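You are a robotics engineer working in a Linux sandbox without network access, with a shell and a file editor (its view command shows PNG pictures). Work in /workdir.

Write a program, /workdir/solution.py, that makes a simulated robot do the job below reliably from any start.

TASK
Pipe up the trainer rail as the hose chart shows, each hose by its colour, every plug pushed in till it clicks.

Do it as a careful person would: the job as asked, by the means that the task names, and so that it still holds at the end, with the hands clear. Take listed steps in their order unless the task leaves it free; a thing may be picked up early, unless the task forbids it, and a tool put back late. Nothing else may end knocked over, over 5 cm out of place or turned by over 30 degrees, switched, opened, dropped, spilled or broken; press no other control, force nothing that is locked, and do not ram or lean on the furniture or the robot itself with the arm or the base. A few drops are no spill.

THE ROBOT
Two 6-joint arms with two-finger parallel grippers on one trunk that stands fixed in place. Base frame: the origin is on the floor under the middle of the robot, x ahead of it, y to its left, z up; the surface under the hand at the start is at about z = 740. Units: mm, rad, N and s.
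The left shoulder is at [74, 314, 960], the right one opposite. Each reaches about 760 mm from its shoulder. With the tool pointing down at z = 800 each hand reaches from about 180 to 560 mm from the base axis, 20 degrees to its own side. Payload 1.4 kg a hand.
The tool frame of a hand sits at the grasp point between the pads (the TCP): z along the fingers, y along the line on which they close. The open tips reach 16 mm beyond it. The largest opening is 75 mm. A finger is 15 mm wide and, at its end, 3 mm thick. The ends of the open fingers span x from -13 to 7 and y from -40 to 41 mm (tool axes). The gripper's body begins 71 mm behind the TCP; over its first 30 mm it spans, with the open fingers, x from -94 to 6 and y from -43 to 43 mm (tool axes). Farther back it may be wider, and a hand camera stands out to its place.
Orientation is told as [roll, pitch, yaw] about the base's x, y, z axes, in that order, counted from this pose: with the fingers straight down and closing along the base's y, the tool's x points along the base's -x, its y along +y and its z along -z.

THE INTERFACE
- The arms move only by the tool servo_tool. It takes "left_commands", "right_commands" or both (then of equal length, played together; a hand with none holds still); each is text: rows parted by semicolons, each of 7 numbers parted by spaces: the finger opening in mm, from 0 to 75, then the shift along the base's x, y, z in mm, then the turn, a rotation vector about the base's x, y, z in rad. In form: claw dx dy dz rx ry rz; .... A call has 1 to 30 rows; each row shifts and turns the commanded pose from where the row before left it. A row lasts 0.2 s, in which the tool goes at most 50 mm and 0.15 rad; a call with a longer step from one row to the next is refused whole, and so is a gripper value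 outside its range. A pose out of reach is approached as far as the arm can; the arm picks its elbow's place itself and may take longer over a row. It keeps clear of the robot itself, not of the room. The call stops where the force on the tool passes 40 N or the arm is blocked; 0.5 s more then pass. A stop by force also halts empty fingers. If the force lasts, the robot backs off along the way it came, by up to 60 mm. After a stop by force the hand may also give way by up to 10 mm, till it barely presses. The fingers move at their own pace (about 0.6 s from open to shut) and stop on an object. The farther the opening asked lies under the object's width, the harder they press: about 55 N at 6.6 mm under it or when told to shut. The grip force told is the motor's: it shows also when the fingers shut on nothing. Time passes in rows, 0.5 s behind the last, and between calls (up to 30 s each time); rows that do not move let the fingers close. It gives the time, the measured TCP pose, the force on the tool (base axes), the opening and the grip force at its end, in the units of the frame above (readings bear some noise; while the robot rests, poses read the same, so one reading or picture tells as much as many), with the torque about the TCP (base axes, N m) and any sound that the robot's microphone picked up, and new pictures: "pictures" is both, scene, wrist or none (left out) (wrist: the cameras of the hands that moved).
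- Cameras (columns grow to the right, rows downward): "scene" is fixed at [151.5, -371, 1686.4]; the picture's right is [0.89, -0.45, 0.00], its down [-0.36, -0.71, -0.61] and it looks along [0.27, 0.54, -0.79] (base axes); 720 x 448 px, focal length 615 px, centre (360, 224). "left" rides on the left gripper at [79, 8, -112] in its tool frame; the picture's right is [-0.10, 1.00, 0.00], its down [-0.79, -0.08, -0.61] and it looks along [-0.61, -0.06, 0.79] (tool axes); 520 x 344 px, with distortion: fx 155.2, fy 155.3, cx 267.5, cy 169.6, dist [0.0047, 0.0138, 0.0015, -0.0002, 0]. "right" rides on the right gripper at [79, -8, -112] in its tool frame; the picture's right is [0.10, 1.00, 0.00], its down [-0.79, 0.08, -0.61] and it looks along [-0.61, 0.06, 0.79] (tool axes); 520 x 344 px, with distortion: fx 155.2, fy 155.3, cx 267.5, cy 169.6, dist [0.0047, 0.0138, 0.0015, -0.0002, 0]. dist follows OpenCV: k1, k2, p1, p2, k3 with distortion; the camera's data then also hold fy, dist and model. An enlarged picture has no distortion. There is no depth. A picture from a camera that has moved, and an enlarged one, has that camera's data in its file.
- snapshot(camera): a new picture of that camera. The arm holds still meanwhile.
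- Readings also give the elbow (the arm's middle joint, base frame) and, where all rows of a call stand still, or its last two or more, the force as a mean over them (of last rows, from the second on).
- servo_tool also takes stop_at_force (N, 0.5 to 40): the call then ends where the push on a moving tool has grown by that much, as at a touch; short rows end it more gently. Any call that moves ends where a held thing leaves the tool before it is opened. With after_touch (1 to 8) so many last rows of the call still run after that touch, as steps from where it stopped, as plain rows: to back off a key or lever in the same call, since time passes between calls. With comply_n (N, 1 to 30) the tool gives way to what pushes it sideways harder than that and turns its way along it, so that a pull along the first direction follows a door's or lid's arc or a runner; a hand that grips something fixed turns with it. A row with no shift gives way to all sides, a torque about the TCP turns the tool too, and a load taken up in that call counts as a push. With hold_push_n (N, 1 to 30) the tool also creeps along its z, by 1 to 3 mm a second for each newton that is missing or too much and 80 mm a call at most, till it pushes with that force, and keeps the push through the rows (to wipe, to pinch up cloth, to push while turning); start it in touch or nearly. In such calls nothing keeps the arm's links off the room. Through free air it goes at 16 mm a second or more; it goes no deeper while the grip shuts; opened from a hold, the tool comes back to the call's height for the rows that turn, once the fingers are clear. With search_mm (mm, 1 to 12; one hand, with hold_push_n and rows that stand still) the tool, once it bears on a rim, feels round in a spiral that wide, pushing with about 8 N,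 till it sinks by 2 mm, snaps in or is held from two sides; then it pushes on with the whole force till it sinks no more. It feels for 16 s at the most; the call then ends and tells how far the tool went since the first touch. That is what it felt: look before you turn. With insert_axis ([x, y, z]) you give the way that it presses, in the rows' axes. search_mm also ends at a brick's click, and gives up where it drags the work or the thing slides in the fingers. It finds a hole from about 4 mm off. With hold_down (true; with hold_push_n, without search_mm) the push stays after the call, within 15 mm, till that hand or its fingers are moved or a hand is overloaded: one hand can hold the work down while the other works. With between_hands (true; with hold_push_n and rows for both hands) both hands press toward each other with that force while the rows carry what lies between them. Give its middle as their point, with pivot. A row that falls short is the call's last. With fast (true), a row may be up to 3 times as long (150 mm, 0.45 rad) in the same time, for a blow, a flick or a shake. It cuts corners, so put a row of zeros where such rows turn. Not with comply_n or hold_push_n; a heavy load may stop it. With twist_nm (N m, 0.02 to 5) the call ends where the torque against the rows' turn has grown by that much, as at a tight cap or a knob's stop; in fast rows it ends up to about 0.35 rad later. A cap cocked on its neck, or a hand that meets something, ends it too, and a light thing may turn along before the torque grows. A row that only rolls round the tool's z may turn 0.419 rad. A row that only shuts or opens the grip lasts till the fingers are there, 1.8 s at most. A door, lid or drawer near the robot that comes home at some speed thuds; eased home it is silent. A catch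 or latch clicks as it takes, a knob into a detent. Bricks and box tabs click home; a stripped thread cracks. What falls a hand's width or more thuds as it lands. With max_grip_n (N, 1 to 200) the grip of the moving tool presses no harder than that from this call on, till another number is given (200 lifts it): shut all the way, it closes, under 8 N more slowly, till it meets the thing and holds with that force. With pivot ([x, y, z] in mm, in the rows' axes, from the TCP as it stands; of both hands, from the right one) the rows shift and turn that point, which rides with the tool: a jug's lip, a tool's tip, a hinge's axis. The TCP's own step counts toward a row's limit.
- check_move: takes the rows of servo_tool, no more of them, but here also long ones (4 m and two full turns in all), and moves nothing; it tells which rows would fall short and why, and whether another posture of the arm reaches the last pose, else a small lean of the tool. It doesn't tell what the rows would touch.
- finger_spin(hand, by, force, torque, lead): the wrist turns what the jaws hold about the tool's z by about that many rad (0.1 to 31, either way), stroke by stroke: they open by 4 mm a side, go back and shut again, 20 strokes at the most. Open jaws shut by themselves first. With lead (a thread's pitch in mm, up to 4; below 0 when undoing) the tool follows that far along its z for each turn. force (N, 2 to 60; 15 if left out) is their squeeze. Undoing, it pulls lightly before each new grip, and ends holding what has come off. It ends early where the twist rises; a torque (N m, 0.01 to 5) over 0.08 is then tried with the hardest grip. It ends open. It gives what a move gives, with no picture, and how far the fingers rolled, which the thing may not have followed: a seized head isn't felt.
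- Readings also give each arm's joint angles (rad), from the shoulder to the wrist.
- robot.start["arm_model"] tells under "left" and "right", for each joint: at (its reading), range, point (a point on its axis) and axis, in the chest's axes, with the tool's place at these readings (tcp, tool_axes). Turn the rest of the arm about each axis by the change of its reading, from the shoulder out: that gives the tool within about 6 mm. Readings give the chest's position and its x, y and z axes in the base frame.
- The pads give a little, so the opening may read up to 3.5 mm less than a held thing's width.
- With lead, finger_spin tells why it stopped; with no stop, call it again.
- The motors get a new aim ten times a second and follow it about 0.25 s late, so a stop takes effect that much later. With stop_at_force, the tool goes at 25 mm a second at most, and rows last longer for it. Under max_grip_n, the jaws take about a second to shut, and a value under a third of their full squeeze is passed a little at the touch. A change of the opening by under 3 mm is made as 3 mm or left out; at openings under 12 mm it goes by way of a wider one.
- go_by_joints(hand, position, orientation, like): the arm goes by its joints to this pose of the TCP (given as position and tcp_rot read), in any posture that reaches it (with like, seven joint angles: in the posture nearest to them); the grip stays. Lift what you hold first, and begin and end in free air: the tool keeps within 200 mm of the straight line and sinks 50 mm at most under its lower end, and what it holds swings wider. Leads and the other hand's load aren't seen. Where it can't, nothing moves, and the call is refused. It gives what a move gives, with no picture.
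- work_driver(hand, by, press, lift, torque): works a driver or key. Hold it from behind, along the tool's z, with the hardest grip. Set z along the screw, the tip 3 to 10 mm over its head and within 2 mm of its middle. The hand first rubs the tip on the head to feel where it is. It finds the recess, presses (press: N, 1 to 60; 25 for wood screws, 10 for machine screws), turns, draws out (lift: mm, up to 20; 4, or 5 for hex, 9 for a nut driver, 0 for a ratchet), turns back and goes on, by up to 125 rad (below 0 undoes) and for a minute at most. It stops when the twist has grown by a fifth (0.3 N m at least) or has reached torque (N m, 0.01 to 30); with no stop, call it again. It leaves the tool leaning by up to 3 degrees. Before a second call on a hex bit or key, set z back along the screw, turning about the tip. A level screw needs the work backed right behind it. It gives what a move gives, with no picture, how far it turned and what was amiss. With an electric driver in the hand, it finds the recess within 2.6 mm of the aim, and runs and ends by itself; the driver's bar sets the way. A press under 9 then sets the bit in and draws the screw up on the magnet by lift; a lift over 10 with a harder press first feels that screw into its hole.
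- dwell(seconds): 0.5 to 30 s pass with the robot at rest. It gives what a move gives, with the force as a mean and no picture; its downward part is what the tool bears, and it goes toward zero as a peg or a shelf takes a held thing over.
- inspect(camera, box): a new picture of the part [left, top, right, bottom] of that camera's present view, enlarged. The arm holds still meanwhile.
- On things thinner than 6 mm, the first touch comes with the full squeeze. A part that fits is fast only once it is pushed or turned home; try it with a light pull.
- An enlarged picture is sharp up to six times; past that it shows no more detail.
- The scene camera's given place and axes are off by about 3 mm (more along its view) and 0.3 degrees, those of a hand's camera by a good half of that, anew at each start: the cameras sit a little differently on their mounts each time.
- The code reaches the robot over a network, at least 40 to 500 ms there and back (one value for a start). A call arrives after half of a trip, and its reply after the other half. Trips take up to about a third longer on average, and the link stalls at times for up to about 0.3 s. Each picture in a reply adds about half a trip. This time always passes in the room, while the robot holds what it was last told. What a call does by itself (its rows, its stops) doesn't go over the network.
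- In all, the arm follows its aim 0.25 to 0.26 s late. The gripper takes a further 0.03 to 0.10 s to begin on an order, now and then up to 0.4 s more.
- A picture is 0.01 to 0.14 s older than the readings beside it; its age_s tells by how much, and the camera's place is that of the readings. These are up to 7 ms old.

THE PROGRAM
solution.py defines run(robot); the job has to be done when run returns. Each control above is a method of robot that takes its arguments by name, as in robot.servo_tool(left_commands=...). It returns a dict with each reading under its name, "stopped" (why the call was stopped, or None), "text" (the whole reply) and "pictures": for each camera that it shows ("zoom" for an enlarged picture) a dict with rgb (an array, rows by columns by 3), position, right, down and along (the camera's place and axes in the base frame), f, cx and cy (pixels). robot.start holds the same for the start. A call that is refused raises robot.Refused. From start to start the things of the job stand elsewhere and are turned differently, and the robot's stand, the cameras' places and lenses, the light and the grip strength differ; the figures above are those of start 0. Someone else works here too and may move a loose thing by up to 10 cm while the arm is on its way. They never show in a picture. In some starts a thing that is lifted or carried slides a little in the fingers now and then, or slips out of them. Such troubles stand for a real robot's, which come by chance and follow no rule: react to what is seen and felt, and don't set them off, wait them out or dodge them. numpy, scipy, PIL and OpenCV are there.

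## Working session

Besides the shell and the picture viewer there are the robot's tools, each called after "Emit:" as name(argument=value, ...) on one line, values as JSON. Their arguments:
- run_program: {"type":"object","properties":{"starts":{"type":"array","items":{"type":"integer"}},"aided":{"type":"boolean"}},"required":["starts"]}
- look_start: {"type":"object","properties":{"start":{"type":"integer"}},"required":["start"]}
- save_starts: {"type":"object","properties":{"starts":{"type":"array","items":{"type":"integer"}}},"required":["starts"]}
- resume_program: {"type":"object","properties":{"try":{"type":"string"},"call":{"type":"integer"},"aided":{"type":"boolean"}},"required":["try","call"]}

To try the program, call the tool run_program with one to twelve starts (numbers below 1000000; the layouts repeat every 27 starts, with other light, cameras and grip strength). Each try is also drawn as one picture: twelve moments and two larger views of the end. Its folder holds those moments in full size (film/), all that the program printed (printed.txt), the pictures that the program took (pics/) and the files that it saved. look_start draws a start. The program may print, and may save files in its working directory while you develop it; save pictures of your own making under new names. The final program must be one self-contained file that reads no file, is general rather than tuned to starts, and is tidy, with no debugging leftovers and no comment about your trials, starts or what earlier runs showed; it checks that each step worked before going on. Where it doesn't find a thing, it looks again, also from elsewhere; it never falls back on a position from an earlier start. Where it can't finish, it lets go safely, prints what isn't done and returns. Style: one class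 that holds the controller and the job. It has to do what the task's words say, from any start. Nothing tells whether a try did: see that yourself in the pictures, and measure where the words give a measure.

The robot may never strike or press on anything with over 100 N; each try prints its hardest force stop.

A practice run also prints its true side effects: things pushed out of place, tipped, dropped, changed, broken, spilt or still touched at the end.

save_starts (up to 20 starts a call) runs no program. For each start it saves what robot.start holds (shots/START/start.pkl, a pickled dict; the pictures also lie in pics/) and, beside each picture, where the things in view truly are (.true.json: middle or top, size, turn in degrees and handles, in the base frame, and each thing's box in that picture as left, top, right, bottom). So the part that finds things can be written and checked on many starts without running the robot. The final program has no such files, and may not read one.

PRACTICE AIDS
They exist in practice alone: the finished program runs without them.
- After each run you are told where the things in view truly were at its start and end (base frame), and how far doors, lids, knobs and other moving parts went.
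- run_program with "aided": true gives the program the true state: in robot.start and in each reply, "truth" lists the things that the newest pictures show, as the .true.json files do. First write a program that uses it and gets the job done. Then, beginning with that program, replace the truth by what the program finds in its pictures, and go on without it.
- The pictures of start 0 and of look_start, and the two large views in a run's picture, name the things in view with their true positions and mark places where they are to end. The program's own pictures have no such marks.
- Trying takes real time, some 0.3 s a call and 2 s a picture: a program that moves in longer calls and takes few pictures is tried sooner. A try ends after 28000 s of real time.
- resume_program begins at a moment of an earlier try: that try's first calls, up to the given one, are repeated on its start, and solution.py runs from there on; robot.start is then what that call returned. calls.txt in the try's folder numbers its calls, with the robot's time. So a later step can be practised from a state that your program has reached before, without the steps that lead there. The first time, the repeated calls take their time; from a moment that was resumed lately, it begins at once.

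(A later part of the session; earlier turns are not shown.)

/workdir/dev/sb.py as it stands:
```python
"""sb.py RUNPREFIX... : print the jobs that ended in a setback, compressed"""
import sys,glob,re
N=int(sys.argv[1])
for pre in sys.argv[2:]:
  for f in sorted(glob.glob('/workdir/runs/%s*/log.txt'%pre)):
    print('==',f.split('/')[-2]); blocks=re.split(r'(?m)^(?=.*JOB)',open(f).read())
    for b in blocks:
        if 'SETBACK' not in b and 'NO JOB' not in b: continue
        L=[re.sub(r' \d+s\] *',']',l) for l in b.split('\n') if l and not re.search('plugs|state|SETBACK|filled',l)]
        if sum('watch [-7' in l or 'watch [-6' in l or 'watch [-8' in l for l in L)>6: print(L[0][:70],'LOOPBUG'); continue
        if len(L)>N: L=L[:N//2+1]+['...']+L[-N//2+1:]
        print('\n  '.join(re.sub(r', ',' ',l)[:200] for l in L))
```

Emit:
run_program(starts=[83,89,98,81,107,93,104,87,125,110,116,82])

```text
start 83: the program ran to its end; ended at 687 s after 484 calls; force stops 0; side effects: none; picture: runs/035_start83/film.png
truly, at the start (base frame, mm): red hose middle [359.0, 43.0, 746.0]; red hose plug middle [414.0, 139.0, 748.0], turned -63.0 degrees; red hose plug middle [472.0, 36.0, 748.0], turned -62.0 degrees; blue hose middle [322.0, 330.0, 744.0]; blue hose plug middle [428.0, 364.0, 748.0], turned -104.0 degrees; blue hose plug middle [401.0, 251.0, 748.0], turned -104.0 degrees; yellow hose middle [358.0, 170.0, 744.0]; yellow hose plug middle [465.0, 203.0, 748.0], turned -104.0 degrees; yellow hose plug middle [437.0, 90.0, 748.0], turned -103.0 degrees; green hose middle [404.0, -282.0, 744.0]; green hose plug middle [489.0, -211.0, 748.0], turned -82.0 degrees; green hose plug middle [506.0, -326.0, 748.0], turned -82.0 degrees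; black hose middle [405.0, -90.0, 744.0]; black hose plug middle [505.0, -40.0, 748.0], turned -95.0 degrees; black hose plug middle [495.0, -156.0, 748.0], turned -95.0 degrees
truly, at the end (base frame, mm): red hose middle [437.0, 380.0, 765.0]; red hose plug middle [531.0, 430.0, 782.0], turned -90.0 degrees; red hose plug middle [531.0, 330.0, 782.0], turned -90.0 degrees; blue hose middle [437.0, 215.0, 772.0]; blue hose plug middle [531.0, 150.0, 782.0], turned 90.0 degrees; blue hose plug middle [531.0, 280.0, 782.0], turned 90.0 degrees; yellow hose middle [448.0, 130.0, 766.0]; yellow hose plug middle [531.0, 230.0, 782.0], turned -90.0 degrees; yellow hose plug middle [531.0, 30.0, 782.0], turned -90.0 degrees; green hose middle [447.0, 1.0, 768.0]; green hose plug middle [531.0, 100.0, 782.0], turned -90.0 degrees; green hose plug middle [531.0, -100.0, 782.0], turned -90.0 degrees; black hose middle [446.0, -120.0, 771.0]; black hose plug middle [531.0, -20.0, 782.0], turned -90.0 degrees; black hose plug middle [531.0, -220.0, 782.0], turned -90.0 degrees
[484 687s] filled 10 setbacks 0 shifts 5 sounds snapsnapsnapsnapsnapsnapsnapsnapsnapsnap cpu 37

start 89: the program ran to its end; ended at 862 s after 501 calls; force stops 0; side effects: none; picture: runs/035_start89/film.png
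truly, at the start (base frame, mm): red hose middle [409.0, 40.0, 749.0]; red hose plug middle [510.0, 49.0, 748.0], turned -109.0 degrees; red hose plug middle [472.0, -60.0, 748.0], turned -109.0 degrees; blue hose middle [392.0, 510.0, 744.0]; blue hose plug middle [503.0, 520.0, 748.0], turned -116.0 degrees; blue hose plug middle [452.0, 416.0, 748.0], turned -116.0 degrees; yellow hose middle [404.0, 182.0, 744.0]; yellow hose plug middle [503.0, 235.0, 748.0], turned -93.0 degrees; yellow hose plug middle [496.0, 119.0, 748.0], turned -93.0 degrees; green hose middle [417.0, -345.0, 744.0]; green hose plug middle [477.0, -252.0, 748.0], turned -64.0 degrees; green hose plug middle [528.0, -356.0, 748.0], turned -64.0 degrees; black hose middle [342.0, -122.0, 744.0]; black hose plug middle [389.0, -21.0, 748.0], turned -56.0 degrees; black hose plug middle [453.0, -118.0, 748.0], turned -56.0 degrees
truly, at the end (base frame, mm): red hose middle [438.0, 396.0, 771.0]; red hose plug middle [531.0, 430.0, 782.0], turned -90.0 degrees; red hose plug middle [531.0, 330.0, 782.0], turned -90.0 degrees; blue hose middle [438.0, 215.0, 767.0]; blue hose plug middle [531.0, 280.0, 782.0], turned -90.0 degrees; blue hose plug middle [531.0, 150.0, 782.0], turned -90.0 degrees; yellow hose middle [448.0, 130.0, 766.0]; yellow hose plug middle [531.0, 230.0, 782.0], turned -90.0 degrees; yellow hose plug middle [531.0, 30.0, 782.0], turned -90.0 degrees; green hose middle [447.0, 0.0, 770.0]; green hose plug middle [531.0, 100.0, 782.0], turned -90.0 degrees; green hose plug middle [531.0, -100.0, 782.0], turned -90.0 degrees; black hose middle [445.0, -120.0, 773.0]; black hose plug middle [530.0, -21.0, 782.0], turned -89.0 degrees; black hose plug middle [531.0, -220.0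, 782.0], turned -91.0 degrees
[501 861s] filled 10 setbacks 1 shifts 4 sounds snapsnapsnapsnapsnapsnapsnapsnapsnapsnap cpu 40

start 98: the program ran to its end; ended at 948 s after 513 calls; force stops 0; side effects: none; picture: runs/035_start98/film.png
truly, at the start (base frame, mm): red hose middle [427.0, -116.0, 762.0]; red hose plug middle [472.0, -72.0, 748.0], turned -73.0 degrees; red hose plug middle [506.0, -183.0, 748.0], turned -73.0 degrees; blue hose middle [414.0, 388.0, 744.0]; blue hose plug middle [524.0, 407.0, 748.0], turned -112.0 degrees; blue hose plug middle [481.0, 299.0, 748.0], turned -112.0 degrees; yellow hose middle [343.0, 184.0, 744.0]; yellow hose plug middle [454.0, 192.0, 748.0], turned -117.0 degrees; yellow hose plug middle [401.0, 89.0, 748.0], turned -117.0 degrees; green hose middle [373.0, -343.0, 744.0]; green hose plug middle [483.0, -324.0, 748.0], turned -112.0 degrees; green hose plug middle [440.0, -432.0, 748.0], turned -112.0 degrees; black hose middle [342.0, -10.0, 744.0]; black hose plug middle [453.0, 1.0, 748.0], turned -116.0 degrees; black hose plug middle [403.0, -104.0, 748.0], turned -116.0 degrees
truly, at the end (base frame, mm): red hose middle [472.0, 309.0, 792.0]; red hose plug middle [531.0, 330.0, 782.0], turned -90.0 degrees; red hose plug middle [531.0, 230.0, 782.0], turned -90.0 degrees; blue hose middle [438.0, 114.0, 767.0]; blue hose plug middle [531.0, 180.0, 782.0], turned -90.0 degrees; blue hose plug middle [531.0, 50.0, 782.0], turned -90.0 degrees; yellow hose middle [448.0, 30.0, 766.0]; yellow hose plug middle [531.0, 130.0, 782.0], turned -90.0 degrees; yellow hose plug middle [531.0, -70.0, 782.0], turned -90.0 degrees; green hose middle [447.0, -100.0, 768.0]; green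 hose plug middle [531.0, 0.0, 782.0], turned -90.0 degrees; green hose plug middle [531.0, -200.0, 782.0], turned -90.0 degrees; black hose middle [446.0, -220.0, 771.0]; black hose plug middle [531.0, -120.0, 782.0], turned -90.0 degrees; black hose plug middle [531.0, -320.0, 782.0], turned -90.0 degrees
[513 948s] filled 10 setbacks 2 shifts 5 sounds snapsnapsnapsnapsnapsnapsnapsnapsnapsnap cpu 42

start 81: the program ran to its end; ended at 771 s after 477 calls; force stops 0; side effects: none; picture: runs/035_start81/film.png
truly, at the start (base frame, mm): red hose middle [414.0, 102.0, 744.0]; red hose plug middle [504.0, 168.0, 748.0], turned -85.0 degrees; red hose plug middle [514.0, 52.0, 748.0], turned -85.0 degrees; blue hose middle [387.0, 297.0, 744.0]; blue hose plug middle [468.0, 363.0, 748.0], turned -85.0 degrees; blue hose plug middle [496.0, 250.0, 748.0], turned -88.0 degrees; yellow hose middle [392.0, 285.0, 746.0]; yellow hose plug middle [495.0, 321.0, 748.0], turned -103.0 degrees; yellow hose plug middle [475.0, 207.0, 748.0], turned -103.0 degrees; green hose middle [283.0, -120.0, 742.0]; green hose plug middle [389.0, -85.0, 748.0], turned -103.0 degrees; green hose plug middle [362.0, -198.0, 748.0], turned -103.0 degrees; black hose middle [326.0, 7.0, 744.0]; black hose plug middle [415.0, 74.0, 748.0], turned -84.0 degrees; black hose plug middle [428.0, -41.0, 748.0], turned -85.0 degrees
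truly, at the end (base frame, mm): red hose middle [437.0, 380.0, 765.0]; red hose plug middle [531.0, 430.0, 782.0], turned -90.0 degrees; red hose plug middle [531.0, 330.0, 782.0], turned -89.0 degrees; blue hose middle [439.0, 215.0, 762.0]; blue hose plug middle [531.0, 280.0, 782.0], turned -90.0 degrees; blue hose plug middle [531.0, 150.0, 782.0], turned -90.0 degrees; yellow hose middle [447.0, 130.0, 768.0]; yellow hose plug middle [531.0, 230.0, 782.0], turned -90.0 degrees; yellow hose plug middle [531.0, 30.0, 782.0], turned -90.0 degrees; green hose middle [447.0, 0.0, 770.0]; green hose plug middle [531.0, 100.0, 782.0], turned -90.0 degrees; green hose plug middle [531.0, -100.0, 782.0], turned -90.0 degrees; black hose middle [446.0, -120.0, 775.0]; black hose plug middle [531.0, -220.0, 782.0], turned 90.0 degrees; black hose plug middle [531.0, -20.0, 782.0], turned 90.0 degrees
[477 771s] filled 10 setbacks 0 shifts 4 sounds snapsnapsnapsnapsnapsnapsnapsnapsnapsnap cpu 36

start 107: the program ran to its end; ended at 721 s after 482 calls; force stops 0; side effects: none; picture: runs/035_start107/film.png
truly, at the start (base frame, mm): red hose middle [415.0, 139.0, 744.0]; red hose plug middle [526.0, 156.0, 748.0], turned -113.0 degrees; red hose plug middle [481.0, 49.0, 748.0], turned -113.0 degrees; blue hose middle [458.0, 534.0, 744.0]; blue hose plug middle [569.0, 548.0, 748.0], turned -114.0 degrees; blue hose plug middle [521.0, 442.0, 748.0], turned -114.0 degrees; yellow hose middle [388.0, 300.0, 744.0]; yellow hose plug middle [488.0, 350.0, 748.0], turned -95.0 degrees; yellow hose plug middle [477.0, 234.0, 748.0], turned -95.0 degrees; green hose middle [398.0, -312.0, 744.0]; green hose plug middle [479.0, -236.0, 748.0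], turned -78.0 degrees; green hose plug middle [503.0, -349.0, 748.0], turned -78.0 degrees; black hose middle [430.0, -122.0, 744.0]; black hose plug middle [526.0, -65.0, 748.0], turned -91.0 degrees; black hose plug middle [525.0, -181.0, 748.0], turned -91.0 degrees
truly, at the end (base frame, mm): red hose middle [437.0, 380.0, 766.0]; red hose plug middle [531.0, 430.0, 782.0], turned -90.0 degrees; red hose plug middle [531.0, 330.0, 782.0], turned -90.0 degrees; blue hose middle [438.0, 214.0, 770.0]; blue hose plug middle [531.0, 280.0, 782.0], turned -90.0 degrees; blue hose plug middle [531.0, 150.0, 782.0], turned -90.0 degrees; yellow hose middle [447.0, 129.0, 770.0]; yellow hose plug middle [531.0, 230.0, 782.0], turned -90.0 degrees; yellow hose plug middle [531.0, 30.0, 782.0], turned -90.0 degrees; green hose middle [447.0, 0.0, 770.0]; green hose plug middle [531.0, 100.0, 782.0], turned -90.0 degrees; green hose plug middle [531.0, -100.0, 782.0], turned -90.0 degrees; black hose middle [447.0, -120.0, 767.0]; black hose plug middle [531.0, -20.0, 782.0], turned -90.0 degrees; black hose plug middle [531.0, -220.0, 782.0], turned -90.0 degrees
[482 720s] filled 10 setbacks 0 shifts 4 sounds snapsnapsnapsnapsnapsnapsnapsnapsnapsnap cpu 36

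start 93: the program ran to its end; ended at 741 s after 488 calls; force stops 0; side effects: none; picture: runs/035_start93/film.png
truly, at the start (base frame, mm): red hose middle [399.0, 218.0, 744.0]; red hose plug middle [506.0, 248.0, 748.0], turned -107.0 degrees; red hose plug middle [474.0, 136.0, 748.0], turned -105.0 degrees; blue hose middle [447.0, 511.0, 744.0]; blue hose plug middle [555.0, 541.0, 748.0], turned -106.0 degrees; blue hose plug middle [523.0, 430.0, 748.0], turned -106.0 degrees; yellow hose middle [383.0, 257.0, 746.0]; yellow hose plug middle [465.0, 324.0, 748.0], turned -85.0 degrees; yellow hose plug middle [490.0, 214.0, 748.0], turned -84.0 degrees; green hose middle [402.0, -300.0, 744.0]; green hose plug middle [465.0, -208.0, 748.0], turned -65.0 degrees; green hose plug middle [513.0, -313.0, 748.0], turned -65.0 degrees; black hose middle [354.0, -55.0, 744.0]; black hose plug middle [458.0, -14.0, 748.0], turned -100.0 degrees; black hose plug middle [438.0, -128.0, 748.0], turned -100.0 degrees
truly, at the end (base frame, mm): red hose middle [437.0, 380.0, 766.0]; red hose plug middle [531.0, 430.0, 782.0], turned -90.0 degrees; red hose plug middle [531.0, 330.0, 782.0], turned -90.0 degrees; blue hose middle [439.0, 215.0, 765.0]; blue hose plug middle [531.0, 280.0, 782.0], turned -90.0 degrees; blue hose plug middle [531.0, 150.0, 782.0], turned -90.0 degrees; yellow hose middle [447.0, 130.0, 770.0]; yellow hose plug middle [531.0, 230.0, 782.0], turned -90.0 degrees; yellow hose plug middle [531.0, 30.0, 782.0], turned -90.0 degrees; green hose middle [447.0, 0.0, 771.0]; green hose plug middle [531.0, 100.0, 782.0], turned -90.0 degrees; green hose plug middle [531.0, -100.0, 782.0], turned -90.0 degrees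; black hose middle [446.0, -120.0, 775.0]; black hose plug middle [531.0, -220.0, 782.0], turned 90.0 degrees; black hose plug middle [531.0, -20.0, 782.0], turned 90.0 degrees
[488 741s] filled 10 setbacks 0 shifts 5 sounds snapsnapsnapsnapsnapsnapsnapsnapsnapsnap cpu 39

start 104: the program ran to its end; ended at 676 s after 472 calls; force stops 0; side effects: none; picture: runs/035_start104/film.png
truly, at the start (base frame, mm): red hose middle [359.0, 114.0, 744.0]; red hose plug middle [457.0, 168.0, 748.0], turned -92.0 degrees; red hose plug middle [452.0, 52.0, 748.0], turned -92.0 degrees; blue hose middle [399.0, 552.0, 744.0]; blue hose plug middle [510.0, 540.0, 748.0], turned -128.0 degrees; blue hose plug middle [439.0, 448.0, 748.0], turned -128.0 degrees; yellow hose middle [342.0, 343.0, 744.0]; yellow hose plug middle [454.0, 343.0, 748.0], turned -121.0 degrees; yellow hose plug middle [394.0, 244.0, 748.0], turned -121.0 degrees; green hose middle [255.0, -276.0, 743.0]; green hose plug middle [317.0, -183.0, 748.0], turned -65.0 degrees; green hose plug middle [366.0, -289.0, 748.0], turned -65.0 degrees; black hose middle [321.0, -19.0, 744.0]; black hose plug middle [431.0, -1.0, 748.0], turned -112.0 degrees; black hose plug middle [387.0, -109.0, 748.0], turned -112.0 degrees
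truly, at the end (base frame, mm): red hose middle [387.0, 379.0, 766.0]; red hose plug middle [481.0, 430.0, 782.0], turned -90.0 degrees; red hose plug middle [481.0, 330.0, 782.0], turned -90.0 degrees; blue hose middle [388.0, 214.0, 771.0]; blue hose plug middle [481.0, 280.0, 782.0], turned -90.0 degrees; blue hose plug middle [481.0, 150.0, 782.0], turned -90.0 degrees; yellow hose middle [397.0, 130.0, 773.0]; yellow hose plug middle [481.0, 30.0, 782.0], turned 90.0 degrees; yellow hose plug middle [481.0, 230.0, 782.0], turned 90.0 degrees; green hose middle [397.0, 0.0, 771.0]; green hose plug middle [481.0, 100.0, 782.0], turned -90.0 degrees; green hose plug middle [481.0, -100.0, 782.0], turned -90.0 degrees; black hose middle [397.0, -120.0, 767.0]; black hose plug middle [481.0, -20.0, 782.0], turned -90.0 degrees; black hose plug middle [481.0, -220.0, 782.0], turned -90.0 degrees
[472 676s] filled 10 setbacks 0 shifts 5 sounds snapsnapsnapsnapsnapsnapsnapsnapsnapsnap cpu 40

start 87: the program ran to its end; ended at 1025 s after 547 calls; force stops 0; side effects: none; picture: runs/035_start87/film.png
truly, at the start (base frame, mm): red hose middle [411.0, 14.0, 744.0]; red hose plug middle [522.0, 53.0, 748.0], turned -106.0 degrees; red hose plug middle [489.0, -58.0, 748.0], turned -106.0 degrees; blue hose middle [322.0, 375.0, 746.0]; blue hose plug middle [374.0, 479.0, 748.0], turned -55.0 degrees; blue hose plug middle [432.0, 370.0, 748.0], turned -60.0 degrees; yellow hose middle [417.0, 351.0, 744.0]; yellow hose plug middle [528.0, 357.0, 748.0], turned -118.0 degrees; yellow hose plug middle [475.0, 254.0, 748.0], turned -118.0 degrees; green hose middle [384.0, -310.0, 744.0]; green hose plug middle [456.0, -224.0, 748.0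], turned -71.0 degrees; green hose plug middle [493.0, -334.0, 748.0], turned -71.0 degrees; black hose middle [301.0, 22.0, 743.0]; black hose plug middle [403.0, 69.0, 748.0], turned -96.0 degrees; black hose plug middle [390.0, -46.0, 748.0], turned -96.0 degrees
truly, at the end (base frame, mm): red hose middle [437.0, 369.0, 766.0]; red hose plug middle [531.0, 430.0, 782.0], turned -90.0 degrees; red hose plug middle [531.0, 330.0, 782.0], turned -90.0 degrees; blue hose middle [438.0, 215.0, 768.0]; blue hose plug middle [531.0, 280.0, 782.0], turned -90.0 degrees; blue hose plug middle [531.0, 150.0, 782.0], turned -90.0 degrees; yellow hose middle [447.0, 131.0, 769.0]; yellow hose plug middle [531.0, 230.0, 782.0], turned -90.0 degrees; yellow hose plug middle [531.0, 30.0, 782.0], turned -90.0 degrees; green hose middle [448.0, 0.0, 766.0]; green hose plug middle [531.0, 100.0, 782.0], turned -90.0 degrees; green hose plug middle [531.0, -100.0, 782.0], turned -90.0 degrees; black hose middle [447.0, -120.0, 769.0]; black hose plug middle [531.0, -20.0, 782.0], turned -90.0 degrees; black hose plug middle [531.0, -220.0, 782.0], turned -90.0 degrees
[547 1025s] filled 10 setbacks 1 shifts 4 sounds snapsnapsnapsnapsnapsnapsnapsnapsnapsnap cpu 43

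start 125: the program ran to its end; ended at 878 s after 559 calls; force stops 0; side effects: none; picture: runs/035_start125/film.png
truly, at the start (base frame, mm): red hose middle [427.0, -116.0, 762.0]; red hose plug middle [472.0, -72.0, 748.0], turned -73.0 degrees; red hose plug middle [506.0, -183.0, 748.0], turned -73.0 degrees; blue hose middle [414.0, 388.0, 744.0]; blue hose plug middle [524.0, 407.0, 748.0], turned -112.0 degrees; blue hose plug middle [481.0, 299.0, 748.0], turned -112.0 degrees; yellow hose middle [343.0, 184.0, 744.0]; yellow hose plug middle [454.0, 192.0, 748.0], turned -117.0 degrees; yellow hose plug middle [401.0, 89.0, 748.0], turned -117.0 degrees; green hose middle [373.0, -343.0, 744.0]; green hose plug middle [483.0, -324.0, 748.0], turned -112.0 degrees; green hose plug middle [440.0, -432.0, 748.0], turned -112.0 degrees; black hose middle [342.0, -10.0, 744.0]; black hose plug middle [453.0, 1.0, 748.0], turned -116.0 degrees; black hose plug middle [403.0, -104.0, 748.0], turned -116.0 degrees
truly, at the end (base frame, mm): red hose middle [473.0, 309.0, 793.0]; red hose plug middle [531.0, 330.0, 782.0], turned -90.0 degrees; red hose plug middle [531.0, 230.0, 782.0], turned -90.0 degrees; blue hose middle [438.0, 114.0, 767.0]; blue hose plug middle [531.0, 180.0, 782.0], turned -90.0 degrees; blue hose plug middle [531.0, 50.0, 782.0], turned -90.0 degrees; yellow hose middle [448.0, 30.0, 766.0]; yellow hose plug middle [531.0, 130.0, 782.0], turned -90.0 degrees; yellow hose plug middle [531.0, -70.0, 782.0], turned -90.0 degrees; green hose middle [447.0, -100.0, 770.0]; green hose plug middle [531.0, 0.0, 782.0], turned -90.0 degrees; green hose plug middle [531.0, -200.0, 782.0], turned -90.0 degrees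; black hose middle [446.0, -220.0, 775.0]; black hose plug middle [531.0, -320.0, 782.0], turned 90.0 degrees; black hose plug middle [531.0, -120.0, 782.0], turned 89.0 degrees
[559 878s] filled 10 setbacks 2 shifts 6 sounds snapsnapsnapsnapsnapsnapsnapsnapsnapsnap cpu 43

start 110: the program ran to its end; ended at 742 s after 494 calls; force stops 0; side effects: none; picture: runs/035_start110/film.png
truly, at the start (base frame, mm): red hose middle [359.0, 43.0, 746.0]; red hose plug middle [414.0, 139.0, 748.0], turned -63.0 degrees; red hose plug middle [472.0, 36.0, 748.0], turned -62.0 degrees; blue hose middle [322.0, 330.0, 744.0]; blue hose plug middle [428.0, 364.0, 748.0], turned -104.0 degrees; blue hose plug middle [401.0, 251.0, 748.0], turned -104.0 degrees; yellow hose middle [358.0, 170.0, 744.0]; yellow hose plug middle [465.0, 203.0, 748.0], turned -104.0 degrees; yellow hose plug middle [437.0, 90.0, 748.0], turned -103.0 degrees; green hose middle [404.0, -282.0, 744.0]; green hose plug middle [489.0, -211.0, 748.0], turned -82.0 degrees; green hose plug middle [506.0, -326.0, 748.0], turned -82.0 degrees; black hose middle [405.0, -90.0, 744.0]; black hose plug middle [505.0, -40.0, 748.0], turned -95.0 degrees; black hose plug middle [495.0, -156.0, 748.0], turned -95.0 degrees
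truly, at the end (base frame, mm): red hose middle [437.0, 380.0, 765.0]; red hose plug middle [531.0, 430.0, 782.0], turned -90.0 degrees; red hose plug middle [531.0, 330.0, 782.0], turned -90.0 degrees; blue hose middle [439.0, 215.0, 763.0]; blue hose plug middle [531.0, 280.0, 782.0], turned -90.0 degrees; blue hose plug middle [531.0, 150.0, 782.0], turned -90.0 degrees; yellow hose middle [447.0, 130.0, 768.0]; yellow hose plug middle [531.0, 230.0, 782.0], turned -90.0 degrees; yellow hose plug middle [531.0, 30.0, 782.0], turned -90.0 degrees; green hose middle [447.0, 0.0, 769.0]; green hose plug middle [531.0, 100.0, 782.0], turned -90.0 degrees; green hose plug middle [531.0, -100.0, 782.0], turned -90.0 degrees; black hose middle [446.0, -120.0, 771.0]; black hose plug middle [531.0, -20.0, 782.0], turned -90.0 degrees; black hose plug middle [531.0, -220.0, 782.0], turned -90.0 degrees
[494 742s] filled 10 setbacks 0 shifts 5 sounds snapsnapsnapsnapsnapsnapsnapsnapsnapsnap cpu 37

start 116: the program ran to its end; ended at 654 s after 449 calls; force stops 0; side effects: none; picture: runs/035_start116/film.png
truly, at the start (base frame, mm): red hose middle [409.0, 41.0, 749.0]; red hose plug middle [510.0, 49.0, 748.0], turned -109.0 degrees; red hose plug middle [472.0, -60.0, 748.0], turned -109.0 degrees; blue hose middle [392.0, 511.0, 744.0]; blue hose plug middle [503.0, 521.0, 748.0], turned -116.0 degrees; blue hose plug middle [451.0, 417.0, 748.0], turned -116.0 degrees; yellow hose middle [404.0, 183.0, 744.0]; yellow hose plug middle [503.0, 235.0, 748.0], turned -93.0 degrees; yellow hose plug middle [496.0, 119.0, 748.0], turned -93.0 degrees; green hose middle [417.0, -345.0, 744.0]; green hose plug middle [478.0, -252.0, 748.0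], turned -64.0 degrees; green hose plug middle [528.0, -356.0, 748.0], turned -64.0 degrees; black hose middle [342.0, -122.0, 744.0]; black hose plug middle [389.0, -21.0, 748.0], turned -56.0 degrees; black hose plug middle [454.0, -118.0, 748.0], turned -56.0 degrees
truly, at the end (base frame, mm): red hose middle [438.0, 397.0, 770.0]; red hose plug middle [531.0, 430.0, 782.0], turned -90.0 degrees; red hose plug middle [531.0, 330.0, 782.0], turned -90.0 degrees; blue hose middle [438.0, 215.0, 767.0]; blue hose plug middle [531.0, 280.0, 782.0], turned -90.0 degrees; blue hose plug middle [531.0, 150.0, 782.0], turned -90.0 degrees; yellow hose middle [447.0, 130.0, 767.0]; yellow hose plug middle [531.0, 230.0, 782.0], turned -90.0 degrees; yellow hose plug middle [531.0, 30.0, 782.0], turned -90.0 degrees; green hose middle [447.0, -2.0, 771.0]; green hose plug middle [531.0, 100.0, 782.0], turned -90.0 degrees; green hose plug middle [531.0, -100.0, 782.0], turned -90.0 degrees; black hose middle [447.0, -120.0, 768.0]; black hose plug middle [531.0, -20.0, 782.0], turned -90.0 degrees; black hose plug middle [531.0, -220.0, 782.0], turned -90.0 degrees
[449 654s] filled 10 setbacks 0 shifts 3 sounds snapsnapsnapsnapsnapsnapsnapsnapsnapsnap cpu 34

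start 82: the program ran to its end; ended at 636 s after 455 calls; force stops 0; side effects: none; picture: runs/035_start82/film.png
truly, at the start (base frame, mm): red hose middle [401.0, -14.0, 744.0]; red hose plug middle [494.0, 47.0, 748.0], turned -88.0 degrees; red hose plug middle [498.0, -68.0, 748.0], turned -88.0 degrees; blue hose middle [293.0, 342.0, 742.0]; blue hose plug middle [402.0, 366.0, 748.0], turned -109.0 degrees; blue hose plug middle [364.0, 256.0, 748.0], turned -109.0 degrees; yellow hose middle [381.0, 194.0, 744.0]; yellow hose plug middle [495.0, 220.0, 748.0], turned -113.0 degrees; yellow hose plug middle [450.0, 113.0, 748.0], turned -113.0 degrees; green hose middle [315.0, -360.0, 744.0]; green hose plug middle [378.0, -268.0, 748.0], turned -66.0 degrees; green hose plug middle [425.0, -374.0, 748.0], turned -66.0 degrees; black hose middle [344.0, -123.0, 745.0]; black hose plug middle [408.0, -32.0, 748.0], turned -67.0 degrees; black hose plug middle [455.0, -138.0, 748.0], turned -67.0 degrees
truly, at the end (base frame, mm): red hose middle [437.0, 280.0, 766.0]; red hose plug middle [531.0, 330.0, 782.0], turned -90.0 degrees; red hose plug middle [531.0, 230.0, 782.0], turned -90.0 degrees; blue hose middle [438.0, 114.0, 767.0]; blue hose plug middle [531.0, 180.0, 782.0], turned -90.0 degrees; blue hose plug middle [531.0, 50.0, 782.0], turned -90.0 degrees; yellow hose middle [448.0, 25.0, 767.0]; yellow hose plug middle [531.0, 130.0, 782.0], turned -90.0 degrees; yellow hose plug middle [531.0, -70.0, 782.0], turned -90.0 degrees; green hose middle [447.0, -101.0, 771.0]; green hose plug middle [531.0, -200.0, 782.0], turned 90.0 degrees; green hose plug middle [531.0, 0.0, 782.0], turned 90.0 degrees; black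 hose middle [446.0, -219.0, 772.0]; black hose plug middle [531.0, -120.0, 782.0], turned -90.0 degrees; black hose plug middle [531.0, -320.0, 782.0], turned -90.0 degrees
[455 636s] filled 10 setbacks 0 shifts 3 sounds snapsnapsnapsnapsnapsnapsnapsnapsnapsnap cpu 36
```

```bash
cd /workdir; wc -l dev/sol.py solution.py; ls runs | tail -20; python3 dev/sb.py 10 035 | head -120
```

```text
  1509 dev/sol.py
  1607 solution.py
  3116 total
033_start68
033_start70
033_start71
033_start72
033_start74
033_start77
033_start80
034_start71
035_start104
035_start107
035_start110
035_start116
035_start125
035_start81
035_start82
035_start83
035_start87
035_start89
035_start93
035_start98
== 035_start104
== 035_start107
== 035_start110
== 035_start116
== 035_start125
[116]JOB red (-75 -404 6 a16) right P 0.5 along 0  -> slot -330 yaw 0.0 cost 14 cpu 0.2
  [121]pick False reg 193/237 d0.8 gap 27.0 tool (-81 -405 59 a-164) pad None
[426]JOB black (-96 -731 6 a2) right P 0.5 along 0  -> 7 cost 0 cpu 0.5
  [431]pick True reg 24/28 d0.3 gap 14.0 tool (-98 -731 18 a-179) pad [4.5 -0.0 0.6]
  [438]watch [-15.6 0.4 -2.2] share 0.71 reg 124/136 d1.0 pad [4.7 -0.0 0.9] P 0.51 trim [0.0 0.0 0.0]
== 035_start81
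== 035_start82
== 035_start83
== 035_start87
[184]JOB black (-91 -678 7 a-22) right P 0.62 along 0  -> 7 cost 2 cpu 0.5
  [191]pick True reg 29/30 d0.5 gap 14.1 tool (-96 -675 17 a158) pad [1.5 -0.0 0.4]
  [197]watch [-19.0 -1.4 1.0] share 0.43 reg 203/218 d0.7 pad [1.4 -1.0 0.1] P 0.61 trim [0.0 0.0 0.0]
  [200]watch [-8.6 -1.0 1.1] share 0.43 reg 188/197 d0.5 pad [1.3 -1.0 0.1] P 0.58 trim [0.0 0.0 0.0]
  [203]watch [-1.9 -0.1 -3.5] share 0.45 reg 180/194 d1.1 pad [1.2 -1.0 0.4] P 0.56 trim [0.0 0.7 -0.8]
  [206]watch [-1.6 0.4 -0.1] share 0.44 reg 189/200 d1.3 pad [1.4 -0.8 0.8] P 0.57 trim [0.0 0.8 1.3]
  ...
  [240]servo peck lag [-0.0 -9.0 4.0] F [1.6 -0.8 2.5] []
  [242]watch [6.7 -2.1 2.2] share 0.40 reg 182/194 d2.0 pad [1.2 -0.5 1.4] P 0.53 trim [0.0 8.6 -2.5]
  [243]servo peck lag [1.0 -13.0 6.0] F [0.8 0.6 4.3] []
  [245]watch [7.8 -2.0 1.6] share 0.38 reg 183/192 d1.6 pad [1.1 -2.0 1.2] P 0.53 trim [0.0 10.1 -4.0]
== 035_start89
[407]JOB green (-102 -538 5 a-56) right P 0.5 along 13  -> (-170 -538 8 a0) cost 51 cpu 0.3
  [412]pick True reg 52/52 d0.6 gap 14.0 tool (-101 -545 18 a125) pad [12.5 -0.0 1.4]
  [414]servo carry lag [40.0 7.0 20.0] F [8.3 1.3 -2.5] []
  [415]carry FAILED gap 14.0
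== 035_start93
== 035_start98
[103]JOB red (-74 -404 6 a17) right P 0.5 along 0  -> slot -330 yaw 0.0 cost 14 cpu 0.2
  [107]pick False reg 285/293 d1.1 gap 27.0 tool (-80 -405 63 a-163) pad None
[321]JOB red (-103 47 6 a69) left P 0.5 along 0  -> 0 cost 0 cpu 0.1
  [325]pick False reg 49/52 d1.4 gap 27.0 tool (-106 41 59 a-111) pad None
```

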